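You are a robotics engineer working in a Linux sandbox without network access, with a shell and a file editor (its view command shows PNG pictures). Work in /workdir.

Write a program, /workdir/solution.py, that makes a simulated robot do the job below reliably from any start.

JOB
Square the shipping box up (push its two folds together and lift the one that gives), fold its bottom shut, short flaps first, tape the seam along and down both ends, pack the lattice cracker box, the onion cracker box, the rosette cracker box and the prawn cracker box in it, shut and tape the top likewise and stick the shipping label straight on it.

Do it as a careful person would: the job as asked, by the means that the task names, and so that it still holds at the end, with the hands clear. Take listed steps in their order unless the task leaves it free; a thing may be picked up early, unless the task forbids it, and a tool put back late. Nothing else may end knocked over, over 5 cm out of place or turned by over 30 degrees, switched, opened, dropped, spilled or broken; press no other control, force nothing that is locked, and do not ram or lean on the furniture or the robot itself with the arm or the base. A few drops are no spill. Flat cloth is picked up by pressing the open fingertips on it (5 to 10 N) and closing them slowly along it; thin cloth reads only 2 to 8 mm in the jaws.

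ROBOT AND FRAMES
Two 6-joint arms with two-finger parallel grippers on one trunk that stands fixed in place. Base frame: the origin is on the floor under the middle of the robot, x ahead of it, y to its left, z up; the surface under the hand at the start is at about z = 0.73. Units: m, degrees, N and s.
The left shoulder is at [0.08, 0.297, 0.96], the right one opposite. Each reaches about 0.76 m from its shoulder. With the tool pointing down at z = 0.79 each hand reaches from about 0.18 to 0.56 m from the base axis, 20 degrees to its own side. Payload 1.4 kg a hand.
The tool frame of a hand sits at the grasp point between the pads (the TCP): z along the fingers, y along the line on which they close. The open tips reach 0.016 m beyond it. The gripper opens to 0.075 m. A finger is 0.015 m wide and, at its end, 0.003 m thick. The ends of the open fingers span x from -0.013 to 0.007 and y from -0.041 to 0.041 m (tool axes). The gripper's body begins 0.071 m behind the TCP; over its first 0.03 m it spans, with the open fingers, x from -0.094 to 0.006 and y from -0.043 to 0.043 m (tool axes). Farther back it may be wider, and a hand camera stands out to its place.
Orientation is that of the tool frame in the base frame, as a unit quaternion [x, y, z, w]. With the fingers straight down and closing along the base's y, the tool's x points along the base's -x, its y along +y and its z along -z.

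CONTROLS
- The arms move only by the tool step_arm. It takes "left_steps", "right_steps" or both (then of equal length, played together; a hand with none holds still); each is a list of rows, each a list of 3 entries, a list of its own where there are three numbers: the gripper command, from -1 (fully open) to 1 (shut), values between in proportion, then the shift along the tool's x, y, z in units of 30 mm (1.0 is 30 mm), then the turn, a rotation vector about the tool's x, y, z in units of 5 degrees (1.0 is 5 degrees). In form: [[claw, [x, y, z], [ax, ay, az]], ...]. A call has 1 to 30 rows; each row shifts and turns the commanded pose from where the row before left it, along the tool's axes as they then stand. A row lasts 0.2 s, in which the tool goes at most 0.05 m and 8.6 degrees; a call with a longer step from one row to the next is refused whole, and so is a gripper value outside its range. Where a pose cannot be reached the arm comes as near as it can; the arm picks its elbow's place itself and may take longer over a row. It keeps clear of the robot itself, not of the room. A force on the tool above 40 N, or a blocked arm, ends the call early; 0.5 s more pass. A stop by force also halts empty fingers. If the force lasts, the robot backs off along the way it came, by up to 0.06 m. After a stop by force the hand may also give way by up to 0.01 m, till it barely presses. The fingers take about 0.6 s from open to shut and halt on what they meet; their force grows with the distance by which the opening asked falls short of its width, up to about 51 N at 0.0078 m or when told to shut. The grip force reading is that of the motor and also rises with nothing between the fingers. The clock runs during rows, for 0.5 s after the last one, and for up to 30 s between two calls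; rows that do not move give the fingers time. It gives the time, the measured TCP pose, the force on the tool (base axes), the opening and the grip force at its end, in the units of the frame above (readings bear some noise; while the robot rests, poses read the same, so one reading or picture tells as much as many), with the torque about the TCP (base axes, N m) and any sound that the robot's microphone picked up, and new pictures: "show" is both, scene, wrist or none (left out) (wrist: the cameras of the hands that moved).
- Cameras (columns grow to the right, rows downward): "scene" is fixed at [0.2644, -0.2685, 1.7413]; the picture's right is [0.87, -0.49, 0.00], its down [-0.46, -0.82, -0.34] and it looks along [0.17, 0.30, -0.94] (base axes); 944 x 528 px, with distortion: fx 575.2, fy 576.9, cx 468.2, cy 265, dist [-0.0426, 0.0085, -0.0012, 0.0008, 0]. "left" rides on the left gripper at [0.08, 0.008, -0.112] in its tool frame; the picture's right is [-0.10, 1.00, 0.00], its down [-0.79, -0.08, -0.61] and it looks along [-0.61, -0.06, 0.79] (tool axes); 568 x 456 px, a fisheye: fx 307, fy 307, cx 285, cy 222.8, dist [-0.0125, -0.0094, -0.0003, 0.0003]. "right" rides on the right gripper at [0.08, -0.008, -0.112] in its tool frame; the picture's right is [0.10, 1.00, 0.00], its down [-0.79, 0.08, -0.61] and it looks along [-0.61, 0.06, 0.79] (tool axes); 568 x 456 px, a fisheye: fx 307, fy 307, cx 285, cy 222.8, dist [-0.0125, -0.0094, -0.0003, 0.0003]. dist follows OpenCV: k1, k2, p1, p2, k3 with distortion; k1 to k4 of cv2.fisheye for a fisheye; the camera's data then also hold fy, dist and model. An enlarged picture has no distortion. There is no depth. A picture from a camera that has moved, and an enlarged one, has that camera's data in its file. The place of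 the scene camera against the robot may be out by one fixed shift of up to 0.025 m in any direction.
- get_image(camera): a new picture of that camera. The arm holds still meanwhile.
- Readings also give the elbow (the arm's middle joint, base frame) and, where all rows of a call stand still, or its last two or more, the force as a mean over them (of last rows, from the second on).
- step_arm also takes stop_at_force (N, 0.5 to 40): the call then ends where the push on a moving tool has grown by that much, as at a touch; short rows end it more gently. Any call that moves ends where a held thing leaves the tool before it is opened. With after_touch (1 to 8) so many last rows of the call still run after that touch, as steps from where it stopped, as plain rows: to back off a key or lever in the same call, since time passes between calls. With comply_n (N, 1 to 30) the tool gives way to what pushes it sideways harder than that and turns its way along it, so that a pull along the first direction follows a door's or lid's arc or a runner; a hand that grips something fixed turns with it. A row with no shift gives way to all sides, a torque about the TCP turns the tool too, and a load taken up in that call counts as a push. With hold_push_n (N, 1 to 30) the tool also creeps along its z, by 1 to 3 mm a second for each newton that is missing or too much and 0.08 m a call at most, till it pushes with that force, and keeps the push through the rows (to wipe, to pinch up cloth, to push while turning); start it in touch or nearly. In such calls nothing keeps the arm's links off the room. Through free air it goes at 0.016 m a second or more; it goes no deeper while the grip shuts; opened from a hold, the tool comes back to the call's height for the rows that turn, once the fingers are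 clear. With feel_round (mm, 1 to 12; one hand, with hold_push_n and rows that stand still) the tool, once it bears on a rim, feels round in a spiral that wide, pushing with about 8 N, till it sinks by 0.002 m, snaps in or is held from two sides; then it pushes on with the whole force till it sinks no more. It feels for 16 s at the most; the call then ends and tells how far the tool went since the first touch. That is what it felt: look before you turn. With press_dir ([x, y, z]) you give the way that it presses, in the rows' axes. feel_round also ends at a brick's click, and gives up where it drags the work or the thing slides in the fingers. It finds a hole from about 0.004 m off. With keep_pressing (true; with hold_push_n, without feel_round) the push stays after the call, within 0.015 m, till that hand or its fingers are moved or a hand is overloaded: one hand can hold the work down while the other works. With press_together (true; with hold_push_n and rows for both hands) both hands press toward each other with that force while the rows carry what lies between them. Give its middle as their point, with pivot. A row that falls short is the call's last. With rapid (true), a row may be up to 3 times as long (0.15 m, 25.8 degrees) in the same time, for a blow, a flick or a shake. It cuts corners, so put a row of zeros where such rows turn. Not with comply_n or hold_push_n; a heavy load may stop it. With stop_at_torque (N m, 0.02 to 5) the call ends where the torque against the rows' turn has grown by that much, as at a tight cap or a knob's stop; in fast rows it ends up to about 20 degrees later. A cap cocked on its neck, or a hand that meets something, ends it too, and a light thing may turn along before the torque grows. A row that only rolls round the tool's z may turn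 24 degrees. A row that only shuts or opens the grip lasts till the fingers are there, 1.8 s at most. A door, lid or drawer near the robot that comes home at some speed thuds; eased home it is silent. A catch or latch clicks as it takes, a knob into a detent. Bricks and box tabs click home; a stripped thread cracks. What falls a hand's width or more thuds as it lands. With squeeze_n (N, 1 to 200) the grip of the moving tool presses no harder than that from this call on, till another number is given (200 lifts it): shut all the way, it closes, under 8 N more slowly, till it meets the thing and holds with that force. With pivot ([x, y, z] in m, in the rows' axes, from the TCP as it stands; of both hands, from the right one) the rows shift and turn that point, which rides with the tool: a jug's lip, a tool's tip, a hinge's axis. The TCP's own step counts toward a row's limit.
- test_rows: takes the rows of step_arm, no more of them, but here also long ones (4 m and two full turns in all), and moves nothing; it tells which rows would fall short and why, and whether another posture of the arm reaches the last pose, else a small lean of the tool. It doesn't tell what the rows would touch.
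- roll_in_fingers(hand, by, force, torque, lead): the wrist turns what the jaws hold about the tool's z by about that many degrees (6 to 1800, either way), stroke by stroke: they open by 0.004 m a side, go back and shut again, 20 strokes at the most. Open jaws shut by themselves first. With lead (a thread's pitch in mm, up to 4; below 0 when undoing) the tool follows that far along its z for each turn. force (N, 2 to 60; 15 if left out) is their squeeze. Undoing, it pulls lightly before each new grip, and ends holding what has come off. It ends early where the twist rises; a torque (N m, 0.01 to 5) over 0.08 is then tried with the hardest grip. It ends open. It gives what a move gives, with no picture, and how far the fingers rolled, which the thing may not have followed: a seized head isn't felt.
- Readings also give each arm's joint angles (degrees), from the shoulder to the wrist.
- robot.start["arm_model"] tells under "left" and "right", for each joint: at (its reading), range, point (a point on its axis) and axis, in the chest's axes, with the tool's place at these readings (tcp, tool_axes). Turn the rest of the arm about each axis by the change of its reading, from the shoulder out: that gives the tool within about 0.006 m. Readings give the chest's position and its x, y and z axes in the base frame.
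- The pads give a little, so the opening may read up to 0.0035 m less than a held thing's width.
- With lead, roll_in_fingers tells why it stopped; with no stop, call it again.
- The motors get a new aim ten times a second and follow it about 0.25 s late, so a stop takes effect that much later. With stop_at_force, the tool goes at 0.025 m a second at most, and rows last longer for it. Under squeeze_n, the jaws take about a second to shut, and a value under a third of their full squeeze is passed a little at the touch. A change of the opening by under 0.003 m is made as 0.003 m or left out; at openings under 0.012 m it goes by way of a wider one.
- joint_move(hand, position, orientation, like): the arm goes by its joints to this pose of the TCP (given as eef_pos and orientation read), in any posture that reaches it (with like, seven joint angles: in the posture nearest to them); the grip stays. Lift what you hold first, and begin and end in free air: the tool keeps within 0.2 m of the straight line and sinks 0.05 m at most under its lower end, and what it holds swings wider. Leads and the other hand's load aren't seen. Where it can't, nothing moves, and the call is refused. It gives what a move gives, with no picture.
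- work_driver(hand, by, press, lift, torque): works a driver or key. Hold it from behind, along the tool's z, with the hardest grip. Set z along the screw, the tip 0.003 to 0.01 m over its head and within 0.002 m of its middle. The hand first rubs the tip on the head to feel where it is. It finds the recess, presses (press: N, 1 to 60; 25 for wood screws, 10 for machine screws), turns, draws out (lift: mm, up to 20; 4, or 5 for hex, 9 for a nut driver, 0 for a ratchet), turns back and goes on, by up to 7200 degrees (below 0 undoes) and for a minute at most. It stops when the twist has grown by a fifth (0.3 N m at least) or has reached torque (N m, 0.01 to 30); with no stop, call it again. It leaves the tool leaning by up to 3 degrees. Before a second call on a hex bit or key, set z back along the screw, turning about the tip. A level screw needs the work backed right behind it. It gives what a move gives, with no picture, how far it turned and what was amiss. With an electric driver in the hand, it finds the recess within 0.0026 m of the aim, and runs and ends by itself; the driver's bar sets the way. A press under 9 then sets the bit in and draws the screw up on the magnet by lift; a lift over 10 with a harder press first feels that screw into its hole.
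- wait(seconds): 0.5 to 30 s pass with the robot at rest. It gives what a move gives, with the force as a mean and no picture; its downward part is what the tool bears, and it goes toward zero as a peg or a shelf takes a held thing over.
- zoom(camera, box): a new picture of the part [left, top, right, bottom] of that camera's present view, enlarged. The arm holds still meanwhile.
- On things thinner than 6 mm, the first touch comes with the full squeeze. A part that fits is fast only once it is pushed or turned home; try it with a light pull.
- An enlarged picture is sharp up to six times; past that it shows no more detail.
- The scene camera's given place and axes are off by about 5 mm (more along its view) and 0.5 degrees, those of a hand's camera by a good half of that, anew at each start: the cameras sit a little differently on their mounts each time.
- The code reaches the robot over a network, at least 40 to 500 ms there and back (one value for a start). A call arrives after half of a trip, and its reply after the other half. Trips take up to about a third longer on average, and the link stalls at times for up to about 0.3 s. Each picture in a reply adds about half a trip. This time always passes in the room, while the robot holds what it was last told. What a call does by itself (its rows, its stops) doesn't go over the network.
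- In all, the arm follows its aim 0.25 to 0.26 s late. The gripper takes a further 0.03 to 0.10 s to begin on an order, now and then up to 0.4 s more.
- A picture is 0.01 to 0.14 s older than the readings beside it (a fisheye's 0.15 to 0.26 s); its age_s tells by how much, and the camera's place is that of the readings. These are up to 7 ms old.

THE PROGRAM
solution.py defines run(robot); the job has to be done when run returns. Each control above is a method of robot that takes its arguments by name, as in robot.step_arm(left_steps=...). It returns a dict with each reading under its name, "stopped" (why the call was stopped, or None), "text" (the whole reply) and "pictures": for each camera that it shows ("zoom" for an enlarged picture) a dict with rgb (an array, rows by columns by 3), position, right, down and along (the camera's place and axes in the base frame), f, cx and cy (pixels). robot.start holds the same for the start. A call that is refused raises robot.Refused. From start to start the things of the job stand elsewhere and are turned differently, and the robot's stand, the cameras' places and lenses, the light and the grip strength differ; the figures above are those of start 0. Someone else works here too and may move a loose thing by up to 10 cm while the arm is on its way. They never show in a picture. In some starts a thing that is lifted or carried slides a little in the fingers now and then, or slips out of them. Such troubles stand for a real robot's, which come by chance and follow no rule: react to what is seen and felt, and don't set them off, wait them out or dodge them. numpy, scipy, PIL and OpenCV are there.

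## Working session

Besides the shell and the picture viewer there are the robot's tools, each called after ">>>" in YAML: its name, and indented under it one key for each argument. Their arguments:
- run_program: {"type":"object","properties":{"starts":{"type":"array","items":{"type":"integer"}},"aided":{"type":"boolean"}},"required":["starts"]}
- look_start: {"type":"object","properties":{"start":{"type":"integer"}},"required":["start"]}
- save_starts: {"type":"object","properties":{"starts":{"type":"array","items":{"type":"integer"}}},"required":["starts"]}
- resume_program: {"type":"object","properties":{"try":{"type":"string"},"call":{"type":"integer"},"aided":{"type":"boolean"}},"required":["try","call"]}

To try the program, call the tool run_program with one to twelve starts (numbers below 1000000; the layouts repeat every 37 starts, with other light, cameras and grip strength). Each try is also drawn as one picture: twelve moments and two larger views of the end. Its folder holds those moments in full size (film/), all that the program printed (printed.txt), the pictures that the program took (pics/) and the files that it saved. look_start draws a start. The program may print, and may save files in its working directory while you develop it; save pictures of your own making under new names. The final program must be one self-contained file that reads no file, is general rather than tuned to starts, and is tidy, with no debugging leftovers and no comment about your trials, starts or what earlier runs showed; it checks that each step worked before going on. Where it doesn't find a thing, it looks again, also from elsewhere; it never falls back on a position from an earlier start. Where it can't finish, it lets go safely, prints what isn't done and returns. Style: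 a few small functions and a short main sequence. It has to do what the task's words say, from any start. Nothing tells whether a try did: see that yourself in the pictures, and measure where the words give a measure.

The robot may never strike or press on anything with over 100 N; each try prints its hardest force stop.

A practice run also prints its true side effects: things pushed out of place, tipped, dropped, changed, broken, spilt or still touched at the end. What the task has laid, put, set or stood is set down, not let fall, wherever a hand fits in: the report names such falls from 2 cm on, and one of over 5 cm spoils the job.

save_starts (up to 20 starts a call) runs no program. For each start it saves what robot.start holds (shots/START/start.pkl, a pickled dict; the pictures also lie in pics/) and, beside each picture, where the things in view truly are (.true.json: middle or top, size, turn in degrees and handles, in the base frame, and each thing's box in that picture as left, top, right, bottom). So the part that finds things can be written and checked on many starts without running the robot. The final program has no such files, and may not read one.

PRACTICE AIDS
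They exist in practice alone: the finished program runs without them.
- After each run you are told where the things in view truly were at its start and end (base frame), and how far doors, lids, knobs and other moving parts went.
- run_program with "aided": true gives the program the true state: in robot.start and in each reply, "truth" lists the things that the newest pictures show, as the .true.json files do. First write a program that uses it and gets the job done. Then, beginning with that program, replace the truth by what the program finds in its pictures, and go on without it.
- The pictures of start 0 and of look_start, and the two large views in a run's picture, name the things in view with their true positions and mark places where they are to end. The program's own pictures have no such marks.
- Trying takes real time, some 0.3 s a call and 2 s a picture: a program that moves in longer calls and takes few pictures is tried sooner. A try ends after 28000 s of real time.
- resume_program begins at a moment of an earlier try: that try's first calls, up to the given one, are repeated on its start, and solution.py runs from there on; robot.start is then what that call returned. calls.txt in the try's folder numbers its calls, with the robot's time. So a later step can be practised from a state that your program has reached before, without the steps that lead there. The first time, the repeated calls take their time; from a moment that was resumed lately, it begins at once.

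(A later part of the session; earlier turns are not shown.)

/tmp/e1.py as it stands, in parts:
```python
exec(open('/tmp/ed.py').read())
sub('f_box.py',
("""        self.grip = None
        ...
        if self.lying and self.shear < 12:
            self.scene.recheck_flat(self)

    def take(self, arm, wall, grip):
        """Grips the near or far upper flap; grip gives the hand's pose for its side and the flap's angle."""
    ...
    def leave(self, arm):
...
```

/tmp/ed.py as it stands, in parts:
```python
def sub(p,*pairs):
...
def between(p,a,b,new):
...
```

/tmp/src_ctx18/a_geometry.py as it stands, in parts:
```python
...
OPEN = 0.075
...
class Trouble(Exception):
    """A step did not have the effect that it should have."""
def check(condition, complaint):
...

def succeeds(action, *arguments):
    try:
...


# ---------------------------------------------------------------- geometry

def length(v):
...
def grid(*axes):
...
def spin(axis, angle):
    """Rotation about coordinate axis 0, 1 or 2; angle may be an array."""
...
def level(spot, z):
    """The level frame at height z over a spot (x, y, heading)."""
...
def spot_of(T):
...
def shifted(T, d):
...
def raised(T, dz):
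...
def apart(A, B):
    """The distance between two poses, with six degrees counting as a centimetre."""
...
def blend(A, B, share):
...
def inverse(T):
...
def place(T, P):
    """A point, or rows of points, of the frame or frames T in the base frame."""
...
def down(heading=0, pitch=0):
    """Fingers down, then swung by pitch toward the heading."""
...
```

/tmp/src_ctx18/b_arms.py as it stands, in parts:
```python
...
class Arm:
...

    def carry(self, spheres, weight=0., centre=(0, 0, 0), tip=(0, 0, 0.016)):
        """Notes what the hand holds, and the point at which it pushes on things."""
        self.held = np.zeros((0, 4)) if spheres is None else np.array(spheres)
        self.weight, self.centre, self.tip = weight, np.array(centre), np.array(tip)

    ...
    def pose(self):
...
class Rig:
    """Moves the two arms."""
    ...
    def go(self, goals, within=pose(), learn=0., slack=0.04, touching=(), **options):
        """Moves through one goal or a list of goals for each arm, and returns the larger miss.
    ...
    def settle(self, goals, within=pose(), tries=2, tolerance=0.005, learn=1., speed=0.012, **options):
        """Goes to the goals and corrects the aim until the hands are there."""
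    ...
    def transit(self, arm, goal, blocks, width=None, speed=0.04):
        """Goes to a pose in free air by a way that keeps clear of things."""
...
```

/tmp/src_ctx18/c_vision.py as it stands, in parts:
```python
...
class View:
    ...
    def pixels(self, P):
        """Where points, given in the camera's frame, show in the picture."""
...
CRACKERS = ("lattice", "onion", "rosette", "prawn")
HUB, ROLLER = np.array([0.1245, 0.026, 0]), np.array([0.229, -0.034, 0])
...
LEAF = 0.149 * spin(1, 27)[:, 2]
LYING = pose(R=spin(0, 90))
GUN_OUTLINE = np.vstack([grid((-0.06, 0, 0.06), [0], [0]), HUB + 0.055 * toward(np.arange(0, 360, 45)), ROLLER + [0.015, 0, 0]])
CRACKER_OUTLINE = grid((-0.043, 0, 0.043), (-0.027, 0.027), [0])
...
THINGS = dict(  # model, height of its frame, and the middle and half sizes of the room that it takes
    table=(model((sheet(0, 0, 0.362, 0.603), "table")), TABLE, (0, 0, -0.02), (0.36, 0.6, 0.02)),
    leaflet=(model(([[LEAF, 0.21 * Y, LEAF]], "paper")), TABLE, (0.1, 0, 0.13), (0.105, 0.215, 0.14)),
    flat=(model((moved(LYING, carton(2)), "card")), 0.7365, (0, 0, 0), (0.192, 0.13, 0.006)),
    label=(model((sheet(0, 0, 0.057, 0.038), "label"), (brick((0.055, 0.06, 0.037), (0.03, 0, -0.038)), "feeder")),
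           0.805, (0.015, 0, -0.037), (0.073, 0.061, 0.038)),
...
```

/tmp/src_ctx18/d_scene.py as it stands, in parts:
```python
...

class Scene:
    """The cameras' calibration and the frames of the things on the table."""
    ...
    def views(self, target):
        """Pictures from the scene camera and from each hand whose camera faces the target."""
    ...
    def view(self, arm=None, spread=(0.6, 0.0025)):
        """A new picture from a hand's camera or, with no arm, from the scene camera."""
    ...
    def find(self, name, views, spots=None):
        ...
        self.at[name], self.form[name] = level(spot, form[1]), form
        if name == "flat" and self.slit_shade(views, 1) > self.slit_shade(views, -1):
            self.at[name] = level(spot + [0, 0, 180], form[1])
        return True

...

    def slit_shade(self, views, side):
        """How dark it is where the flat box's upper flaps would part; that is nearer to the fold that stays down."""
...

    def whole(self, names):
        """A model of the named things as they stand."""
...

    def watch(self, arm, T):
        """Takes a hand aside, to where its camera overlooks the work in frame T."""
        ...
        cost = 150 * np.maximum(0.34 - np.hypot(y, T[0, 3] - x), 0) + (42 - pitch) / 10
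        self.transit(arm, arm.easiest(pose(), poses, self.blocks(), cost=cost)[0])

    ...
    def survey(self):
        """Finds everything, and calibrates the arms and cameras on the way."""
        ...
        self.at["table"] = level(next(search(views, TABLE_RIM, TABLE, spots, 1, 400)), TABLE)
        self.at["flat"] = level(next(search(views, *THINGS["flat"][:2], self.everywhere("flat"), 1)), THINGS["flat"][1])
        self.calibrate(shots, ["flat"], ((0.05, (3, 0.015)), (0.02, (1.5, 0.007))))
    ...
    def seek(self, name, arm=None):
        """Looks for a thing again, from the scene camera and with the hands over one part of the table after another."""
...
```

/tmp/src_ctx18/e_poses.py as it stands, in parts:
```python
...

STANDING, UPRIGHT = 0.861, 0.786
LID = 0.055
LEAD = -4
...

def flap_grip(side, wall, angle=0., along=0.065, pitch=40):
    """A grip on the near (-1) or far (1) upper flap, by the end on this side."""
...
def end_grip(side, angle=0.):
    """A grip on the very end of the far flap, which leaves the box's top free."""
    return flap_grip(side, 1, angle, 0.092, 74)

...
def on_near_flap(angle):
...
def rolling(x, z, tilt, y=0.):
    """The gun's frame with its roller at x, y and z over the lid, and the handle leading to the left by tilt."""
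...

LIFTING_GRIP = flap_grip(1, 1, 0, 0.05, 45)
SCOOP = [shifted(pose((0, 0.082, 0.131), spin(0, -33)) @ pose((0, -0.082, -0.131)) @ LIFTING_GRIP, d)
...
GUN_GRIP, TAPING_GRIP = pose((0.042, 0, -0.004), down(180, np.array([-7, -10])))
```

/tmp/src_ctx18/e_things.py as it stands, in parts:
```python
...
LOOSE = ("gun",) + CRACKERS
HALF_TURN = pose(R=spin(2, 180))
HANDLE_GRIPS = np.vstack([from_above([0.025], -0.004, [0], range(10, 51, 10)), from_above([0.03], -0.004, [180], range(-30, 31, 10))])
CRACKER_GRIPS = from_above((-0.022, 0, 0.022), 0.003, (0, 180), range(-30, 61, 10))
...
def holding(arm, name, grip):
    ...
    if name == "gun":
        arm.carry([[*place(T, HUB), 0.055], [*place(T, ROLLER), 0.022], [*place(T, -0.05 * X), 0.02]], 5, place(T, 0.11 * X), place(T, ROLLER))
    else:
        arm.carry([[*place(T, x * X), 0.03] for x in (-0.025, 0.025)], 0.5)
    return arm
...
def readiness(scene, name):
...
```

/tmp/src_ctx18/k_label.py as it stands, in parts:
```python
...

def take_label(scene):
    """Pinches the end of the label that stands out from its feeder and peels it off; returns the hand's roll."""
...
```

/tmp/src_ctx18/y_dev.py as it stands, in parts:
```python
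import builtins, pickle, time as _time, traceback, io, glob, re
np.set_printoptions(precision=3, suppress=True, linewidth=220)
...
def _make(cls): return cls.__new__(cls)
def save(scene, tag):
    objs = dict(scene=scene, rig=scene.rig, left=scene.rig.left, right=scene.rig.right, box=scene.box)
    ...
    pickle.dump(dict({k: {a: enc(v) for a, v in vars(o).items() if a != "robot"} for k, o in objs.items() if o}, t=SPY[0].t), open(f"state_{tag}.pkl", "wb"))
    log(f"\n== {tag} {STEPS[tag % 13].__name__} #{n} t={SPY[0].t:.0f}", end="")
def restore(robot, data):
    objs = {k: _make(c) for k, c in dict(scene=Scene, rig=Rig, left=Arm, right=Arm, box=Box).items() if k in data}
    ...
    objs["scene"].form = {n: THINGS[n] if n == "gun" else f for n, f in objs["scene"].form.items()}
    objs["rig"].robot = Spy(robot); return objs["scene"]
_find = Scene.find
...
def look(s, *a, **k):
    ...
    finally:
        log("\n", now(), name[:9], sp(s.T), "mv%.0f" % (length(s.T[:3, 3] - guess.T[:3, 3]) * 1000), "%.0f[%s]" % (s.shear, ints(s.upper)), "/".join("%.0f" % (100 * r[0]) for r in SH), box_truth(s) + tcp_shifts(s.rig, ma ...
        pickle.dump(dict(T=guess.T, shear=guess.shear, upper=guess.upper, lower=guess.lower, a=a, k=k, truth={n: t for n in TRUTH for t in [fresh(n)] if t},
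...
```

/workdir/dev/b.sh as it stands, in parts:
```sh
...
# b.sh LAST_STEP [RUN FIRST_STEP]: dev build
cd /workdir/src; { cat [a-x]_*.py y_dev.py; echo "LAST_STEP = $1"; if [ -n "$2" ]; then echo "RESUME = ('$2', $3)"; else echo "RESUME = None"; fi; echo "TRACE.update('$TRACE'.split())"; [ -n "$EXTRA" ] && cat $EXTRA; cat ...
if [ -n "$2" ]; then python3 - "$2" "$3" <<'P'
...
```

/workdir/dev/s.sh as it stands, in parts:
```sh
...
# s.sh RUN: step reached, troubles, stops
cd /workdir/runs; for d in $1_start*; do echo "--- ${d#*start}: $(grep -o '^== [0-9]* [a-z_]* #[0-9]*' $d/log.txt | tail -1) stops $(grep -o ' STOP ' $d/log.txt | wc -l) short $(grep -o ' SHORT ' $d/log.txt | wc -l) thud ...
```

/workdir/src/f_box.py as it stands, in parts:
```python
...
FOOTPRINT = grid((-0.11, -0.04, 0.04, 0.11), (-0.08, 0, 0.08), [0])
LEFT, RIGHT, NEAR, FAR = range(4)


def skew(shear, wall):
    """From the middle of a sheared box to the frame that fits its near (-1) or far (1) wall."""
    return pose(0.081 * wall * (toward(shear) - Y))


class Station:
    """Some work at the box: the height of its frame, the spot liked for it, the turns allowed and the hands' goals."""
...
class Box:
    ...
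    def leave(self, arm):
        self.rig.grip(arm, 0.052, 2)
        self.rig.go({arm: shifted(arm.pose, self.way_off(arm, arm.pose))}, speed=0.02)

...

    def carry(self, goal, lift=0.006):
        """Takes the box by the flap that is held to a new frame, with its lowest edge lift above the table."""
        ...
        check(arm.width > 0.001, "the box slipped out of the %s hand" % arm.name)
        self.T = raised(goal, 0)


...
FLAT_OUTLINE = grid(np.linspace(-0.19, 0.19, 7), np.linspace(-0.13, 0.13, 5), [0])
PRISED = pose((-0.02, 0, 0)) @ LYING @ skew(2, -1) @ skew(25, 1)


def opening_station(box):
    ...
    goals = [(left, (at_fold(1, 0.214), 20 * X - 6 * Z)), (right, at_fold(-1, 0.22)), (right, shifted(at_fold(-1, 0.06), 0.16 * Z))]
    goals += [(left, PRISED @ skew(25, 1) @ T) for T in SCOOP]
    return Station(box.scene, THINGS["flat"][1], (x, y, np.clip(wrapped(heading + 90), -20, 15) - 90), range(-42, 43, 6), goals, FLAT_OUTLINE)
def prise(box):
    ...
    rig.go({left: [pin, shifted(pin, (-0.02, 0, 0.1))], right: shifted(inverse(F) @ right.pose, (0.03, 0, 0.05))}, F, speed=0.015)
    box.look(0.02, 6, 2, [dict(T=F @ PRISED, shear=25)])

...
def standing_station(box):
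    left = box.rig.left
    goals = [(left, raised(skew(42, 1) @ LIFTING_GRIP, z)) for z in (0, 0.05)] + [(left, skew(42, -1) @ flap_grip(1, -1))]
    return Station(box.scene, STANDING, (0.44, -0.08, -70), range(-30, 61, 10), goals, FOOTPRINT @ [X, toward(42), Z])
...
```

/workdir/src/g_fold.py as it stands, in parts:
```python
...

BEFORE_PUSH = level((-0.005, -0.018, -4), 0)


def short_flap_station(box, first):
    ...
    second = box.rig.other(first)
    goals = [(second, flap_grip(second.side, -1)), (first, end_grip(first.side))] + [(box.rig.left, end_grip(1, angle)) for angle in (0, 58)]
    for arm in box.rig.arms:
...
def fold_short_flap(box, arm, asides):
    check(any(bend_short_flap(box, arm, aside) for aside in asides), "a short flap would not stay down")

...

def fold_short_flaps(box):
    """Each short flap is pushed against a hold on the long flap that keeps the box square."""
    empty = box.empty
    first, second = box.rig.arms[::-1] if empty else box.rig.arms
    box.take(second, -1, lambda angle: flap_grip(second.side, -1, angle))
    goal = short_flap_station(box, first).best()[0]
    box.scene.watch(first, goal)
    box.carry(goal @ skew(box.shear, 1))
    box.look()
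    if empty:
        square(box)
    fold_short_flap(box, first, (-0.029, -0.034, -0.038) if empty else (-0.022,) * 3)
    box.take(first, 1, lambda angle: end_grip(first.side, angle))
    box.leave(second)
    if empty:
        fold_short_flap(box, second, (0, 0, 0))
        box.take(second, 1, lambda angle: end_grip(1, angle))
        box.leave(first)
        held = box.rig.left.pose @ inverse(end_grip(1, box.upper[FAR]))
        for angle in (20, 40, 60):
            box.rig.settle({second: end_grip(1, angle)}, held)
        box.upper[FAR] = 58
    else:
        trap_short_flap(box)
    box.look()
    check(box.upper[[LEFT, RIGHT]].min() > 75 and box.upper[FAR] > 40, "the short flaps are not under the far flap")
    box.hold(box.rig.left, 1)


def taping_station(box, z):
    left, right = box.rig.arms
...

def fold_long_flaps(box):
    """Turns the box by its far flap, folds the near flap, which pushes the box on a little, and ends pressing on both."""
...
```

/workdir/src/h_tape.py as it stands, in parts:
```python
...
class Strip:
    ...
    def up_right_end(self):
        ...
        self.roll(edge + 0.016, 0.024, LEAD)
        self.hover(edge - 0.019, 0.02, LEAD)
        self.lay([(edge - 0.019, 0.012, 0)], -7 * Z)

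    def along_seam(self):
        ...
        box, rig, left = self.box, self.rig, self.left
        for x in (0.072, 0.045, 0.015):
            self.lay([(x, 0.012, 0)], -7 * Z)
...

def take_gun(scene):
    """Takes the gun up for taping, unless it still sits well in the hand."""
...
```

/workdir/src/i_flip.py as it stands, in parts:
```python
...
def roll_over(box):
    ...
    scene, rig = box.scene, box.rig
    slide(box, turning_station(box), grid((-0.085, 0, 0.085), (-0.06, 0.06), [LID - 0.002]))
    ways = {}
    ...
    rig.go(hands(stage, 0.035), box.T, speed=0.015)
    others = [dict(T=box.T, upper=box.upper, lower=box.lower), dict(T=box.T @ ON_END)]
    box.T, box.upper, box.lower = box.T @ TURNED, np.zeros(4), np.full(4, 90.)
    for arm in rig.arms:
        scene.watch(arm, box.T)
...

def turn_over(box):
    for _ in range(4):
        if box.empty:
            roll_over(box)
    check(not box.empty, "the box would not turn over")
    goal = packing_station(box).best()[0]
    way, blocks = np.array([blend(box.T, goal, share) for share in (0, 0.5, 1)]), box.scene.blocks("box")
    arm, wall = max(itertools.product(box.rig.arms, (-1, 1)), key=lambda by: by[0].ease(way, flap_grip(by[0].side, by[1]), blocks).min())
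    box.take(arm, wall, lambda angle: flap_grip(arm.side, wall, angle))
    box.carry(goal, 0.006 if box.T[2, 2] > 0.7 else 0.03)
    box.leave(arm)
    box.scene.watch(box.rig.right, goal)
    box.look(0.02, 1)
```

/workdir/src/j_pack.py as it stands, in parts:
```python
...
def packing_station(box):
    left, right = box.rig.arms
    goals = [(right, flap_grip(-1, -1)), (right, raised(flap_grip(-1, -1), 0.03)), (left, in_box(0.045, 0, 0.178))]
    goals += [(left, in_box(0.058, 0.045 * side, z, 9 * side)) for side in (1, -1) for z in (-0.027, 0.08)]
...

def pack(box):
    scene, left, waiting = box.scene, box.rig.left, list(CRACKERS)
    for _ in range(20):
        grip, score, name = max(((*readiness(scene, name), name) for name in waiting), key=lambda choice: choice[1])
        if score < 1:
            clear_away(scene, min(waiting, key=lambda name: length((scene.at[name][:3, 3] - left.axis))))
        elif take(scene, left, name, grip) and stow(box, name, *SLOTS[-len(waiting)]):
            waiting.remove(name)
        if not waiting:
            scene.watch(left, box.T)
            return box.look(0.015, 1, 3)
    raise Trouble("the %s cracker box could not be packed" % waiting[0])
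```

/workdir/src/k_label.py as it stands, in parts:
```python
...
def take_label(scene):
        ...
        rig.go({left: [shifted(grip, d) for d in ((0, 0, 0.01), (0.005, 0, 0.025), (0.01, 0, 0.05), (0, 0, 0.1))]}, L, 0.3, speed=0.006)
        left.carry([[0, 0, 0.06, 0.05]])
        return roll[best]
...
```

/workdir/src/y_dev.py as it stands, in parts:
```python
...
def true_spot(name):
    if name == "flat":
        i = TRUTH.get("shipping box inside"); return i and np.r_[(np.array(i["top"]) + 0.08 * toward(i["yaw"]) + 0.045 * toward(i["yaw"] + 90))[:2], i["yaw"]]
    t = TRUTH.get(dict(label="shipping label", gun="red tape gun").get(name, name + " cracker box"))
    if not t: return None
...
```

```bash
cd /workdir; for s in 79 20 24; do echo "--- $s"; sed -n '/== 3 /,$p' runs/113_start$s/log.txt | sed 's/STOP \([0-9]*\) in row \([0-9]*\) (\([a-z]\)[^[]*/S\1r\2\3 /g' | cut -c1-700 | tail -n 14; done
```

```text
--- 79
 #146 take (0.525,-0.020,-30) mv1 37[-1,-1,-2,-3] 84 T37[0,-0,0,1] e-8,15,-0/2 l-0,-1,-1 r-0,0,-0  spot (0.440,-0.076,-92) 15
 #158 fold_shor (0.398,-0.140,-93) mv8 37[-4,3,-1,-2] 54/50 T36[-1,-0,-1,1] e-5,12,-2/1 l-3,-1,1 r1,-1,1 
 #170 square (0.430,-0.120,-92) mv13 60[-2,2,-3,0] 66 T60[-1,1,-1,1] e-5,12,-3/2 l-2,-2,-3 r0,1,1 
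 #180 look (0.439,-0.080,-92) mv4 88[-3,30,-2,-1] 73/30 T89[-1,30,-2,1] e-8,12,-2/2 l-2,-0,-2 r-1,-0,-1 
 #191 look (0.433,-0.092,-94) mv16 85[-3,150,-2,-1] 76/74/80/77 T85[-1,150,-1,0] e-5,11,-1/2 l-2,-2,-1 r-0,1,-1 
 #195 take (0.434,-0.090,-93) mv2 85[-3,89,-0,-1] 70 T85[-1,149,-1,0] e-5,13,-1/2 l-2,-2,-2 r-1,0,-0 
 #211 look (0.433,-0.108,-92) mv11 92[35,90,-2,-2] 58/38/15/8 T92[14,91,-0,-1] e-3,12,-1/2 l-1,1,-2 r-2,0,-1 
 #220 look (0.435,-0.097,-93) mv2 89[93,91,-3,-2] 70/56/60/59 T88[94,90,-0,-2] e-3,14,-1/2 l-2,-3,-2 r-1,1,-1 
 #224 take (0.435,-0.097,-93) mv1 89[93,90,-3,-2] 71 T88[94,90,-0,-2] e-3,14,-1/2 l-1,-1,1 r-1,1,-2 
 #235 fold_shor (0.436,-0.097,-93) mv1 87[93,91,-2,57] 66 T88[93,90,-0,58] e-3,15,-2/2 l-0,-2,-2 
== 4 fold_long_flaps #235 t=376 spot (0.488,-0.124,-40) 14
 #244 fold_long (0.481,-0.132,-43) mv8 87[93,92,0,57] 64 T88[93,90,-0,57] e-2,13,-6/2 l0,-1,-2 r0,0,-0  S255r3l [r gap26/6 q1,1,0,-6,-2,1 f4] [l gap61/12 q3,-1,-2,-3,-8,0 f1] S256r6l [r gap30/6 q1,1,0,-7,-3,1 f4] [l gap66/14 q3,-2,-2,-3,-10,1 f2] S257r6l [r gap35/8 q1,1,-0,-7,-4,1 f4] [l gap66/15 q3,-1,-2,-3,-11,1 f3] S258r6l [r gap38/8 q1,1,-0,-8,-4,1 f4] [l gap66/14 q3,-1,-2,-3,-10,1 f1] S259r5l [r gap26/6 q1,1,0,-7,-2,1 f4] [l gap63/14 q3,-2,-1,-3,-10,3 f1] S260r6l [r gap28/6 q1,1,0,-8,-1,1 f4] [l gap64/14 q3,-2,-1,-3,-10,3 f2] S261r6l [r gap28/6 q0,2,-0,-7,-0,0 f3] [l gap66/15 q3,-1,-1,-3,-11,2 f2] S262r6l [r gap28/6 q0,1,-1,-7,1,-0 f3] [l gap67/15 q3,-1,-1,-3,-11,2 f2] S263r5l [r gap27/
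 #266 EXC Trouble('the arms keep running into things') fold_long_flaps:1749 settle:431 go:2177 go:417 play:377 check:27

--- 20
 #346 tape_seam (0.487,0.005,-40) mv66 87[89,90,54,51] 55/58/56/21 T88[90,93,2,51] e4,-2,-0/-1 l-0,-1,-2 
 #357 tape_seam (0.477,0.003,-39) mv10 88[90,90,92,90] 64 T88[90,93,2,90] e1,-0,-3/-1 l0,0,-1  inhand 4 -2,-1,-5 92 81,7y-61 102,40y-37 128,-67y-5 128,-60y-7 128,-51 128,-43y8 128,-38y9 129,-37y10 128,-37y11 128,-61 127,-48y-9 127,-44y-11 127,-43y-11 129,-40y16 128,-35y18 128,-35y19 128,-36y21 126,-60y-14 126,-50y-18 126,-43y-19 126,-41y-20
 #386 Trouble: the tape does not run inhand 3 -4,-1,-5 90
 #393 tape_seam (0.474,0.000,-41) mv4 88[89,91,53,53] 57/59 T88[90,93,2,53] e5,-4,-0/-1 l-0,-1,-1 
 #404 tape_seam (0.466,-0.004,-40) mv10 88[90,90,94,92] 51/71 T88[90,93,2,90] e3,-6,-3/-1 l1,-0,1  inhand 3 -4,-1,-6 89 77,0y-62 101,38y-37 122,-66y-6 122,-54 122,-48 122,-44y6 122,-39y11 122,-39y12 122,-39y12 121,-61y-5 121,-48y-11 121,-44y-12 121,-42y-12 122,-41y14 122,-36y19 123,-36y21 122,-36y21 121,-59y-13 120,-50y-19 120,-47y-21 120,-44y-21
 #432 Trouble: the tape does not run inhand 3 -4,-1,-6 89
 #439 tape_seam (0.460,0.003,-43) mv8 88[89,91,53,53] 60/61 T88[91,93,2,53] e4,-4,-0/-1 l1,-1,-1 
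 #450 tape_seam (0.456,0.002,-42) mv5 88[90,90,92,90] 56/54 T88[90,93,2,90] e5,-3,-2/-1 l3,-2,-0  inhand 3 -4,-1,-6 89 80,4y-63 100,36y-38 123,-66y-5 123,-58y-6 123,-50 123,-45y5 123,-37y11 123,-37y12 123,-37y12 123,-63y-5 122,-49y-11 122,-43y-11 122,-43y-11 124,-41y17 124,-33y19 123,-34y20 123,-37y21 122,-60y-13 122,-48y-19 121,-46y-21 121,-44y-22
 #478 Trouble: the tape does not run inhand 3 -4,-1,-6 88
 #485 tape_seam (0.452,0.003,-41) mv4 88[90,90,91,90] 62/61 T88[91,93,2,53] e6,-3,-0/0 l1,-0,-0 
 #496 tape_seam (0.446,0.004,-42) mv6 88[90,90,92,90] 57/57 T88[90,93,2,90] e6,-2,-3/-1 l3,-1,-0  inhand 3 -4,-2,-6 89 80,3y-62 99,37y-37 123,-63 122,-54y-6 122,-50y-5 123,-45y6 123,-34y12 123,-37y14 124,-37y14 123,-64y-7 122,-50y-12 122,-45y-12 122,-41y-12 123,-41y16 123,-36y20 123,-35y21 123,-35y21 122,-59y-13 121,-51y-21 121,-47y-22 121,-43y-22
 #524 Trouble: the tape does not run
 #527 EXC Trouble('the tape does not hold the seam') tape_seam:1888

--- 24
== 3 fold_short_flaps #141 t=248
 #145 take (0.415,-0.080,-70) mv0 37[-1,-5,-2,0] 82 T37[0,-0,0,1] e9,13,-0/2 l-3,-2,-0 r0,0,-1  spot (0.452,-0.064,-92) 14
 #158 fold_shor (0.417,-0.128,-92) mv0 37[-1,-5,-2,0] 21/9 T2[1,-0,-1,0] e68,55,-4/3 l0,0,-1 r-1,0,2 FAILED
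 #158 EXC Trouble('the box is not where it should be') fold_short_flaps:1686 look:2233 look:1391
```

```bash
cd /workdir; sed -n '/== 4 /,/== 5 /p' runs/113_start20/log.txt | cut -c1-400
```

```text
== 4 fold_long_flaps #236 t=405 spot (0.464,-0.124,-40) 24
 #244 fold_long (0.452,-0.125,-43) mv10 88[93,94,-4,59] 77 T88[88,93,-1,59] e3,-5,-5/-1 l1,0,-1 r-0,-0,-1 
 #277 fold_long (0.517,-0.048,-22) mv101 88[93,94,93,34] 11/63 T88[88,93,3,35] e3,-6,-0/-1 l-1,-1,0 r1,2,2 
 #294 fold_long (0.515,-0.054,-21) mv7 88[90,90,88,91] 63 T88[90,93,4,90] e3,-6,-0/-1 l2,-2,1 r-0,3,2 
== 5 tape_seam #294 t=474
```

```bash
cd /workdir/runs; grep -h -A2 -E '^== (4|9) ' 10[5-9]_*/log.txt 11[0-3]_*/log.txt | grep -v '^--' | sed 's/\[[lr] gap[^]]*\]//g' | awk '/^==/{printf "\n%s",$2;next}{printf " | %s %s %s", $3,$4,$7}' | cut -c1-150 | sort | head -50
```

```text
4 | (0.420,-0.118,-45) mv7 T88[86,90,-1,57] | (0.440,-0.108,-41) mv23 T92[90,90,90,31]
4 | (0.440,-0.118,-39) mv6 T88[89,95,1,61] | (0.451,-0.114,-37) mv12 T92[90,95,90,32]
4 | (0.451,-0.123,-43) mv12 T88[87,92,0,58] | (0.465,-0.120,-40) mv14 T92[90,92,90,31]
4 | (0.451,-0.128,-44) mv7 T88[87,95,0,61] | (0.466,-0.125,-40) mv15 T92[91,94,90,33]
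4 | (0.451,-0.129,-43) mv6 T88[88,94,1,61] | (0.470,-0.119,-39) mv22 T92[91,94,90,35]
4 | (0.452,-0.125,-43) mv10 T88[88,93,-1,59] | (0.517,-0.048,-22) mv101 T88[88,93,3,35]
4 | (0.454,-0.109,-38) mv15 T88[87,89,-1,59] | (0.466,-0.107,-35) mv11 T92[90,90,90,32]
4 | (0.454,-0.122,-43) mv13 T88[88,91,-0,59] | (0.473,-0.117,-38) mv20 T92[90,91,90,34]
4 | (0.454,-0.127,-43) mv9 T88[90,90,-1,60] | (0.464,-0.124,-40) mv11 T92[90,90,90,32]
4 | (0.455,-0.127,-43) mv10 T88[89,91,1,57] | (0.465,-0.126,-39) mv11 T92[90,91,90,31]
4 | (0.457,-0.110,-39) mv15 T88[87,90,-1,54] | (0.476,-0.102,-35) mv19 T92[90,90,90,30]
4 | (0.468,-0.118,-40) mv7 T88[92,90,1,59] | (0.504,-0.106,-30) mv39 T92[90,90,90,36]
4 | (0.470,-0.114,-38) mv12 T88[89,92,1,61] | (0.480,-0.110,-35) mv11 T92[90,92,90,34]
4 | (0.481,-0.132,-43) mv8 T88[93,90,-0,57] | Trouble('the arms into
4 | (0.495,-0.125,-45) mv7 T88[93,90,0,58] | (0.498,-0.122,-42) mv5 T92[90,90,90,31]
9 | (0.439,-0.206,-52) mv3 T88[88,89,-1,57] | (0.457,-0.199,-47) mv19 T88[90,90,90,32]
9 | (0.446,-0.194,-50) mv15 T88[89,89,-1,59] | (0.459,-0.195,-48) mv13 T88[90,90,90,34]
9 | (0.485,-0.170,-46) mv3 T88[90,89,-1,56] | (0.500,-0.158,-42) mv20 T88[90,90,90,32]
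9 | (0.496,-0.159,-47) mv4 T88[90,89,-1,58] | (0.518,-0.151,-41) mv23 T89[90,90,90,33]
```

```bash
cd /workdir; cat >> /tmp/e1.py <<'E'
sub('f_box.py',
("            self.scene.recheck_flat(self)\n","            self.T, self.shear = lengthwise(self.scene.views(self.T[:3, 3]), level(spot_of(self.T), FLAT)) @ LYING, 2\n"),
("PRISED = pose((-0.02, 0, 0)) @ LYING @ skew(2, -1) @ skew(25, 1)\n",""),
("PRISED @ skew(25, 1) @ T","prised(25) @ skew(25, 1) @ T"),
("dict(T=F @ PRISED, shear=25)","dict(T=F @ prised(25), shear=25)"),
('THINGS["flat"][1]','FLAT'),
("LEFT, RIGHT, NEAR, FAR = range(4)\n","""LEFT, RIGHT, NEAR, FAR = range(4)
BOTTOM_UP, TOP_UP = (dict(upper=np.full(4, angle), lower=np.full(4, 90 - angle)) for angle in (90., 0.))
RESTS = (pose(UPRIGHT * Z), pose(0.844 * Z, spin(1, -90)), pose(0.814 * Z, spin(0, 90)))
FOLDS = ((0, 0, 0, 0), (90, 0, 0, 0), (0, 90, 0, 0), (90, 45, 0, 15), (90, 90, 0, 0), (90, 90, 0, 30), (90, 90, 0, 55),
         (90, 90, 45, 30), (90, 90, 53, 53), (90, 90, 90, 90))
"""),
('''class Station:''','''def prised(shear):
    """From the frame of the flat box to that of the box that lies there opened a little."""
    return pose((-0.02, 0, 0)) @ LYING @ skew(2, -1) @ skew(shear, 1)


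class Station:'''),
("""        self.T = raised(goal, 0)
""","""        self.T = goal
"""),
("def carry(self, goal, lift=0.006):","def carry(self, goal, lift):"),
("self.way_off(arm, arm.pose))}, speed=0.02)","self.way_off(arm, arm.pose))}, speed=0.02)"),
)
sub('e_poses.py',
("def flap_grip(side, wall, angle=0., along=0.065, pitch=40):","def flap_grip(side, angle=0., wall=-1, along=0.065, pitch=40):"),
("flap_grip(side, 1, angle, 0.092, 74)","flap_grip(side, angle, 1, 0.092, 74)"),
("flap_grip(1, 1, 0, 0.05, 45)","flap_grip(1, 0, 1, 0.05, 45)"),
("STANDING, UPRIGHT = 0.861, 0.786","FLAT, STANDING, UPRIGHT = THINGS[\"flat\"][1], 0.861, 0.786"),
)
sub('f_box.py',("flap_grip(1, -1)","flap_grip(1)"))
sub('j_pack.py',("flap_grip(-1, -1)","flap_grip(-1)"))
between('d_scene.py','    def slit_shade','    def whole','')
sub('d_scene.py',
("""        if name == "flat" and self.slit_shade(views, 1) > self.slit_shade(views, -1):
            self.at[name] = level(spot + [0, 0, 180], form[1])
""","""        if name == "flat":
            self.at[name] = lengthwise(views, self.at[name])
"""),
("""class Scene:""",'''def lengthwise(views, F):
    """Turns the flat box's frame the right way round: the dark slit between its upper flaps is nearer to the fold that stays down."""
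    def shade(view, F):
        lines = grid(np.arange(-0.042, -0.017, 0.002), np.r_[-0.12:-0.06:0.01, 0.07:0.13:0.01], [0.002])
        u, v = np.clip(view.pixels(place(inverse(view.T) @ F, lines)), 0, view.size - 1).astype(int).T
        light, seen = view.tones[v, u, 2].reshape(13, -1), (view.free[v, u] > 0.5).reshape(13, -1).all(0)
        return ((light.max(0) - light.min(0)) * seen).sum()

    return max(F, F @ HALF_TURN, key=lambda F: sum(shade(view, F) for view in views))


class Scene:'''))
sub('e_things.py',("HALF_TURN = pose(R=spin(2, 180))\n",""))
sub('c_vision.py',("LYING = pose(R=spin(0, 90))\n","LYING, HALF_TURN = pose(R=spin(0, 90)), pose(R=spin(2, 180))\n"))

sub('g_fold.py',("flap_grip(second.side, -1))","flap_grip(second.side))"),
("""    check(any(bend_short_flap(box, arm, aside) for aside in asides), "a short flap would not stay down")""",
"""    down = box.upper[LEFT if arm.side > 0 else RIGHT] > 78
    check(down or any(bend_short_flap(box, arm, aside) for aside in asides), "a short flap would not stay down")""".replace("down =","done =").replace("check(down","check(done")))
between('g_fold.py','def fold_short_flaps','def taping_station','''def fold_short_flaps(box):
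    """Each short flap is pushed against a hold on the long flap that keeps the box square."""
    empty = box.empty
    first, second = box.rig.arms[::-1] if empty else box.rig.arms
    box.take(second, -1, flap_grip)
    box.bend(flap_grip, 0)
    goal = short_flap_station(box, first).best()[0]
    box.scene.watch(first, goal)
    box.carry(goal @ skew(box.shear, 1), 0.025 if box.shear < 60 else 0.006)
    box.look()
    if box.shear < 60:
        square(box)
    fold_short_flap(box, first, (-0.029, -0.034, -0.038) if empty else (-0.022,) * 3)
    box.take(first, 1, end_grip)
    box.leave(second)
    box.bend(end_grip, 0)
    if empty:
        fold_short_flap(box, second, (0, 0, 0))
        box.take(second, 1, end_grip)
        box.leave(first)
        box.bend(end_grip, 58)
    else:
        trap_short_flap(box)
    box.look()
    check(box.upper[[LEFT, RIGHT]].min() > 75 and box.upper[FAR] > 40, "the short flaps are not under the far flap")
    box.hold(box.rig.left, 1)


''')
between('g_fold.py','def fold_long_flaps',None,'''def fold_near_flap(box, goal):
    """Turns the box by its far flap and folds the near flap, which pushes the box on a little."""
    scene, rig, (left, right) = box.scene, box.rig, box.rig.arms
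    if not box.grip:
        box.take(left, 1, end_grip)
        box.bend(end_grip, 58)
    scene.watch(right, goal)
    box.carry(goal @ BEFORE_PUSH, 0.003)
    box.look()
    B = box.T
    held = inverse(B) @ left.pose @ inverse(end_grip(1, 58))
    scene.transit(right, B @ shifted(on_near_flap(0), -0.035 * Y), 0.06)
    for near, far in ((0, 58), (15, 58), (30, 58), (42, 45), (56, 28), (72, 28), (88, 28)):
        force = min(7, near / 2) * spin(0, -near) @ Y
        rig.settle({right: (on_near_flap(near), force), left: (held @ end_grip(1, far), -0.8 * force[1] * Y)}, B, 4, 0.004, slack=0.03)
        check(left.width > 0.001, "the far flap slipped out of the left hand")
    rig.settle({right: (on_near_flap(90), -11 * Z)}, B, learn=0.7, touching=[right])
    box.leave(left)
    box.upper[[NEAR, FAR]] = 88, 27
    box.look(bend=(2, 2, 8, 8), unlikely=[dict(upper=np.array([90, 90, 5, 30.]))])
    check(box.upper[NEAR] > 70, "the near flap did not go down")


def fold_long_flaps(box):
    """Ends with the left hand pressing on both; they may be held down already by a piece of tape."""
    station = taping_station(box, STANDING if box.empty else UPRIGHT)
    if box.upper.min() > 80:
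        slide(box, station, LID_POINTS)
        press_seam(box, [(64, 0.044)])
    else:
        fold_near_flap(box, station.best()[0])
        press_seam(box, ((15, 0.06), (32, 0.06), (48, 0.05), (64, 0.044)))
        lift_off(box, box.rig.right, (0, -0.06, 0.07))
    box.look(bend=(1, 1, 8, 8), unlikely=[dict(upper=np.array([90, 90, 45, 90.]))])
    check(box.upper.min() > 80, "the long flaps are not held down")
''')
sub('g_fold.py',("BEFORE_PUSH = level((-0.005, -0.018, -4), 0)\n","BEFORE_PUSH = level((-0.005, -0.018, -4), 0)\nLID_POINTS = grid((-0.085, 0, 0.085), (-0.06, 0.06), [LID - 0.002])\n"))
sub('h_tape.py',("self.lay([(edge - 0.019, 0.012, 0)], -7 * Z)","self.lay([(edge - 0.021, 0.012, 0), (edge - 0.038, 0.012, 0)], -7 * Z)"),
("self.hover(edge - 0.019, 0.02, LEAD)","self.hover(edge - 0.021, 0.022, LEAD)"),
("for x in (0.072, 0.045, 0.015):","for x in (0.06, 0.037, 0.012):"))
between('h_tape.py','def take_gun',None,'''def take_gun(box):
    """Takes the gun up and brings it over the box; one that sits badly in the hand is set down and taken anew."""
    scene, right = box.scene, box.rig.right
    for _ in range(8):
        if readiness(scene, "gun")[1] < 3:
            clear_away(scene, "gun")
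        elif take(scene, right, "gun", GUN_GRIP):
            regard_gun(scene)
            scene.transit(right, box.T @ rolling(0.1, 0.06, LEAD, -0.05) @ TAPING_GRIP, speed=0.025)
            if still_held(scene, right, "gun"):
                if regard_gun(scene) and apart(right.grip, TAPING_GRIP) < 0.035:
                    return
                put(scene, right, "gun", scene.aside["gun"])
    raise Trouble("the tape gun could not be taken up")


def tape_seam(box):
    """Lays a strip on the seam that the left hand holds shut."""
    scene, rig, (left, right) = box.scene, box.rig, box.rig.arms
    take_gun(box)
    strip = Strip(box)
    try:
        strip.up_right_end()
        strip.along_seam()
        strip.down_left_end()
    finally:
        T = shifted(inverse(box.T) @ right.pose, 0.015 * np.sign(strip.x) * (strip.z < 0) * X)
        rig.go({right: [T, raised(T, 0.05 - strip.z)]}, box.T, speed=0.015)
    lift_off(box, left, (-0.03, 0.03, 0.05))
    scene.watch(left, box.T)
    put(scene, right, "gun", scene.aside["gun"])
    scene.watch(right, box.T)
    box.look(0.03, 1, 3, unlikely=[dict(upper=np.array([90, 90, 53, 53.]))])
    check(box.upper.min() > 80, "the tape does not hold the seam")
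    box.taped = True
''')
sub('i_flip.py',("slide(box, turning_station(box), grid((-0.085, 0, 0.085), (-0.06, 0.06), [LID - 0.002]))","slide(box, turning_station(box), LID_POINTS)"),
("""    others = [dict(T=box.T, upper=box.upper, lower=box.lower), dict(T=box.T @ ON_END)]
    box.T, box.upper, box.lower = box.T @ TURNED, np.zeros(4), np.full(4, 90.)
""","""    others = [dict(BOTTOM_UP, T=box.T), dict(T=box.T @ ON_END)]
    vars(box).update(TOP_UP, T=box.T @ TURNED)
"""))
between('i_flip.py','def turn_over',None,'''def turn_over(box):
    """Ends with the box carried by a flap, which also rights it if it lies, to where it is packed."""
    if box.empty:
        roll_over(box)
    check(not box.empty, "the box did not turn over")
    goal, blocks = packing_station(box).best()[0], box.scene.blocks("box")

    def ease(plan):
        T, arm, wall = plan
        return arm.ease(np.array([blend(T, goal, share) for share in (0, 0.5, 1)]), flap_grip(arm.side, 0, wall), blocks).min()

    box.T, arm, wall = max(itertools.product((box.T, box.T @ HALF_TURN), box.rig.arms, (-1, 1)), key=ease)
    box.take(arm, wall, lambda side, angle: flap_grip(side, angle, wall))
    box.carry(goal, 0.03 if box.lying else 0.006)
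    box.leave(arm)
    box.scene.watch(box.rig.right, goal)
    box.look(0.02, 1)
''')
between('j_pack.py','def pack(',None,'''def pack(box):
    scene, left = box.scene, box.rig.left
    for _ in range(20):
        waiting = [name for name in CRACKERS if name not in box.packed]
        if not waiting:
            scene.watch(left, box.T)
            return box.look(0.015, 1, 3)
        grip, score, name = max(((*readiness(scene, name), name) for name in waiting), key=lambda choice: choice[1])
        if score < 1:
            clear_away(scene, min(waiting, key=lambda name: length((scene.at[name][:3, 3] - left.axis))))
        elif take(scene, left, name, grip) and stow(box, name, *SLOTS[len(box.packed)]):
            box.packed.append(name)
    raise Trouble("the %s cracker box could not be packed" % waiting[0])
''')
between('x_main.py','STEPS = ',None,'''def recover(box):
    """Frees both hands, and looks at the box and at what has been dropped."""
    scene, rig = box.scene, box.rig
    for arm in rig.arms:
        if arm.holds:
            rig.go({arm: [arm.pose, raised(arm.pose, 0.05)]}, speed=0.015)
        else:
            box.leave(arm)
    for arm in rig.arms:
        if arm.holds in LOOSE:
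            put(scene, arm, arm.holds, scene.aside[arm.holds])
        scene.watch(arm, box.T, None if arm.holds else OPEN)
    box.locate()
    for name in LOOSE:
        if name not in scene.at and name not in box.packed:
            scene.seek(name)


CLOSING = (fold_short_flaps, fold_long_flaps, tape_seam)
STEPS = (make_room, unfold, stand_up, *CLOSING, turn_over, pack, *CLOSING, stick_label, tidy_up)


def due(box, number):
    """The number of the step to go on with, by the look of the box, after this one has failed."""
    if STEPS[number] not in (unfold, stand_up, *CLOSING):
        return number
    if box.lying:
        return STEPS.index(unfold if box.shear < 12 else stand_up)
    first = STEPS.index(fold_short_flaps, 0 if box.empty else STEPS.index(pack))
    return first + (box.upper[[LEFT, RIGHT]].min() > 78 and box.shear > 75)


def work(box, number):
    """Does the steps from this one on; returns how many are done."""
    for _ in range(10):
        while succeeds(STEPS[number], box):
            number, box.rig.stops = number + 1, 0
            if number == len(STEPS):
                return number
        for _ in range(3):
            box.rig.stops = 0
            if succeeds(recover, box):
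                break
        else:
            break
        number = due(box, number)
    return number


def run(robot):
    scene = Scene(Rig(robot))
    scene.survey()
    work(Box(scene, scene.at.pop("flat") @ LYING, 2), 0)
''')
sub('d_scene.py',("def watch(self, arm, T):","def watch(self, arm, T, width=None):"),("cost=cost)[0])","cost=cost)[0], width)"))
sub('b_arms.py',("""    def carry(self, spheres, weight=0., centre=(0, 0, 0), tip=(0, 0, 0.016)):
        \"\"\"Notes what the hand holds, and the point at which it pushes on things.\"\"\"
""","""    def carry(self, spheres, weight=0., centre=(0, 0, 0), tip=(0, 0, 0.016), name=None):
        \"\"\"Notes what the hand holds, and the point at which it pushes on things.\"\"\"
        self.holds = name
"""))
sub('e_things.py',("place(T, 0.11 * X), place(T, ROLLER))","place(T, 0.11 * X), place(T, ROLLER), name)"),("for x in (-0.025, 0.025)], 0.5)","for x in (-0.025, 0.025)], 0.5, name=name)"))
sub('k_label.py',("left.carry([[0, 0, 0.06, 0.05]])","left.carry([[0, 0, 0.06, 0.05]], name=\"label\")"))
E
python3 /tmp/e1.py && grep -n "carry(" src/*.py | cut -c1-150
```

```text
src/b_arms.py:25:        self.carry(None)
src/b_arms.py:27:    def carry(self, spheres, weight=0., centre=(0, 0, 0), tip=(0, 0, 0.016), name=None):
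src/e_things.py:22:        arm.carry([[*place(T, HUB), 0.055], [*place(T, ROLLER), 0.022], [*place(T, -0.05 * X), 0.02]], 5, place(T, 0.11 * X), place
src/e_things.py:24:        arm.carry([[*place(T, x * X), 0.03] for x in (-0.025, 0.025)], 0.5, name=name)
src/e_things.py:35:    arm.carry(None)
src/e_things.py:83:    arm.carry(None)
src/e_things.py:93:    right.carry(None)
src/e_things.py:113:        arm.carry(None)
src/f_box.py:171:    def carry(self, goal, lift):
src/f_box.py:178:        arm.carry(None, 1.2, inverse(grip)[:3, 3])
src/f_box.py:181:        arm.carry(None)
src/f_box.py:325:    box.carry(goal, 0.03)
src/g_fold.py:92:    box.carry(goal @ skew(box.shear, 1), 0.025 if box.shear < 60 else 0.006)
src/g_fold.py:149:    box.carry(goal @ BEFORE_PUSH, 0.003)
src/i_flip.py:60:    box.carry(goal, 0.03 if box.lying else 0.006)
src/j_pack.py:34:    left.carry(None)
src/k_label.py:43:        left.carry([[0, 0, 0.06, 0.05]], name="label")
src/k_label.py:57:    left.carry(None)
```

```bash
cd /workdir; cat > /tmp/e2.py <<'E'
exec(open('/tmp/ed.py').read())
sub('i_flip.py',("itertools.product((box.T, box.T @ HALF_TURN), box.rig.arms","itertools.product([box.T] + [box.T @ HALF_TURN] * (not box.packed), box.rig.arms"))
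between('k_label.py','def take_label',None,'''def take_label(box):
    """Pinches the end of the label that stands out from its feeder and peels it off."""
    scene, rig, (left, right) = box.scene, box.rig, box.rig.arms
    scene.watch(right, box.T)
    for _ in range(4):
        pitch, roll = grid((72, 64), (1, -1)).T
        grips = pose((-0.057, 0, 0.004), flat_hand(pitch, roll))
        ease = [left.ease(scene.at["label"], T, scene.blocks("label"), 0.03) for T in (grips, shifted(grips, -0.05 * X), raised(grips, 0.1))]
        left.grip = grip = grips[(np.minimum(np.min(ease, 0), 8) + roll).argmax()]
        scene.transit(left, scene.at["label"] @ shifted(grip, (-0.05, 0, 0.01)), 0.03)
        if scene.recheck("label") > 0.02:
            continue
        L = scene.at["label"]
        rig.settle({left: shifted(grip, -0.04 * X)}, L, 3, 0.002)
        rig.settle({left: grip}, L, 3, 0.002)
        rig.grip(left, 0, 4, squeeze_n=200)
        rig.go({left: [shifted(grip, d) for d in ((0, 0, 0.01), (0.005, 0, 0.025), (0.01, 0, 0.05), (0, 0, 0.1))]}, L, 0.3, speed=0.006)
        return left.carry([[0, 0, 0.06, 0.05]], name="label")
    raise Trouble("the label does not stay in place")


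def stick_label(box):
    scene, rig, (left, right) = box.scene, box.rig, box.rig.arms
    way = laying(np.sign(left.grip[2, 1]))
    for _ in range(3):
        scene.transit(left, box.T @ raised(way[0], 0.02), speed=0.02)
        if box.look(0.015, 1, 1) < 0.02:
            break
    B = box.T
    left.carry(None)
    for T in way[:5]:
        rig.settle({left: T}, B, tolerance=0.003)
    scene.transit(right, B @ on_label(0.025, 0.05), 0.03)
    rig.settle({right: on_label(0.025, 0.02)}, B)
    rig.go({right: (on_label(0.025, 0), -8 * Z)}, B, 0.5, touching=[right], speed=0.008)
    rig.grip(left, 0.012)
    rig.go({left: list(way[5:])}, B, 0.3, speed=0.006)
    scene.park(left)
    for x in (0.04, 0, -0.04):
        rig.go({right: (on_label(x, 0), -7 * Z)}, B, 0.5, touching=[right], speed=0.008)
    rig.go({right: [right.pose, raised(right.pose, 0.05)]}, speed=0.015)
    scene.watch(right, B)


def check_label(box):
    box.look(0.015, 1, 1)
    spot = label_in(box.scene, box.T @ pose((0, LABEL_Y, LID)), 0.015)
    check(spot is not None and abs(spot[2]) < 8, "the label does not lie straight on the box")
''')
between('x_main.py','CLOSING = ',None,'''CLOSING = (fold_short_flaps, fold_long_flaps, tape_seam)
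STEPS = (make_room, unfold, stand_up, *CLOSING, turn_over, pack, *CLOSING, take_label, stick_label, tidy_up, check_label)


def due(box, number):
    """The number of the step to go on with, by the look of the box, after this one has failed."""
    if STEPS[number] not in (unfold, stand_up, *CLOSING):
        return number - (STEPS[number] is pack)
    if box.lying:
        return STEPS.index(unfold if box.shear < 12 else stand_up)
    first = STEPS.index(fold_short_flaps, 0 if box.empty else STEPS.index(pack))
    return first + int(box.upper[[LEFT, RIGHT]].min() > 78 and box.shear > 75)


def work(box, number=0):
    """Does the steps from this one on, and returns those that are left undone."""
    setbacks = 0
    while number < len(STEPS) and setbacks < 8:
        if succeeds(STEPS[number], box):
            number += 1
        elif any(succeeds(recover, box) for _ in range(3)):
            number, setbacks = due(box, number), setbacks + 1
        else:
            break
    return STEPS[number:]


def run(robot):
    scene, undone = Scene(Rig(robot)), STEPS
    if any(succeeds(Scene.survey, scene) for _ in range(2)):
        undone = work(Box(scene, scene.at.pop("flat") @ LYING, 2))
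    if undone:
        print("Not done:", ", ".join(step.__name__.replace("_", " ") for step in undone))
''')
between('a_geometry.py','def succeeds','# ------','''def succeeds(action, subject):
    subject.rig.stops = 0
    try:
        action(subject)
    except Trouble as trouble:
        print("Trouble:", trouble)
        return False
    return True


''')
sub('y_dev.py',("""log(f"\\n== {tag} {STEPS[tag % 13].__name__} #{n} t={SPY[0].t:.0f}", end="")""","""log(f"\\n== {tag} {name} #{n} t={SPY[0].t:.0f}", end="")"""),
("def save(scene, tag):","def save(scene, tag, name):"),
("""    objs["rig"].robot = Spy(robot)""","""    for k, d in (("box", dict(taped=RESUME[1] % 50 > 5, packed=list(CRACKERS) * (RESUME[1] % 50 > 7))), ("left", dict(holds=None)), ("right", dict(holds=None))):
        for a, v in d.items(): vars(objs[k]).setdefault(a, v)
    objs["rig"].robot = Spy(robot)"""),
('"/".join("%.0f" % (100 * r[0]) for r in SH)','"/".join("%.0f" % (100 * r[0]) for r in SH[:13])'))
open('/workdir/src/z_main.py','w').write('''
class Enough(BaseException): pass
SEEN = []
def succeeds(action, subject):
    subject.rig.stops = 0
    if BOX:
        f = sys._getframe(1); f = f if "number" in f.f_locals else f.f_back
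        n = f.f_locals["number"]; tag = n + 50 * (action is recover)
        save(subject.scene, tag + 100 * SEEN.count(tag), action.__name__); SEEN.append(tag)
        if n > LAST_STEP or sum(t >= 50 for t in SEEN) > MOST: raise Enough
    try: action(subject)
    except Trouble as e:
        log("\\n", now(), "Trouble:", e, *["%s" % f.name for f in traceback.extract_tb(e.__traceback__)[1:4]], end=""); return False
    return True
def run(robot):
    try:
        if RESUME:
            states = [pickle.load(open(f, "rb")) for r in RESUME[0].split(",") for f in glob.glob("/workdir/runs/%s_start*/state_%d.pkl" % (r, RESUME[1]))]
            scene = restore(robot, min(states, key=lambda d: sum(length(d[h]["reading"][:3, 3] - robot.start[h + "_eef_pos"]) for h in ("left", "right")) + abs(d["t"] - robot.start["time"]) * 1e-4)); number = RESUME[1] % 100
        else:
            scene = Scene(Rig(Spy(robot))); check(any(succeeds(Scene.survey, scene) for _ in range(2)), "no survey"); log("\\n", *[n[:3] + " " + off(n, T) + ";" for n, T in scene.at.items()], end="")
            Box(scene, scene.at.pop("flat") @ LYING, 2); number = 0
        BOX[:] = [scene.box]
        if number >= 50: scene.rig.stops = 0; recover(scene.box); number = due(scene.box, number - 50)
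        log("\\n== 99", "DONE" if not work(scene.box, number) else "UNDONE", now(), end="")
    except Enough: pass
    except Exception as e:
        log("\\n", now(), "EXC", repr(e), *["%s:%d" % (f.name, f.lineno) for f in traceback.extract_tb(e.__traceback__)[1:]]); scene.view()
    log()
''')
sub('y_dev.py',("import builtins,","MOST = 4\nimport sys, builtins,"))
sub('/workdir/dev/s.sh',("[a-z_]* #","[A-Za-z_]* #"),("'Trouble|EXC|FAILED|label_in'","'Trouble|EXC|label_in'"))
E
python3 /tmp/e2.py; TRACE="fold_near_flap PTS" dev/b.sh 6 113 4; python3 -m pyflakes solution.py 2>/dev/null | head
```

```text
113_start12 call 282; 113_start13 call 230; 113_start17 call 247; 113_start20 call 233; 113_start26 call 229; 113_start27 call 231; 113_start76 call 227; 113_start79 call 233; 
```

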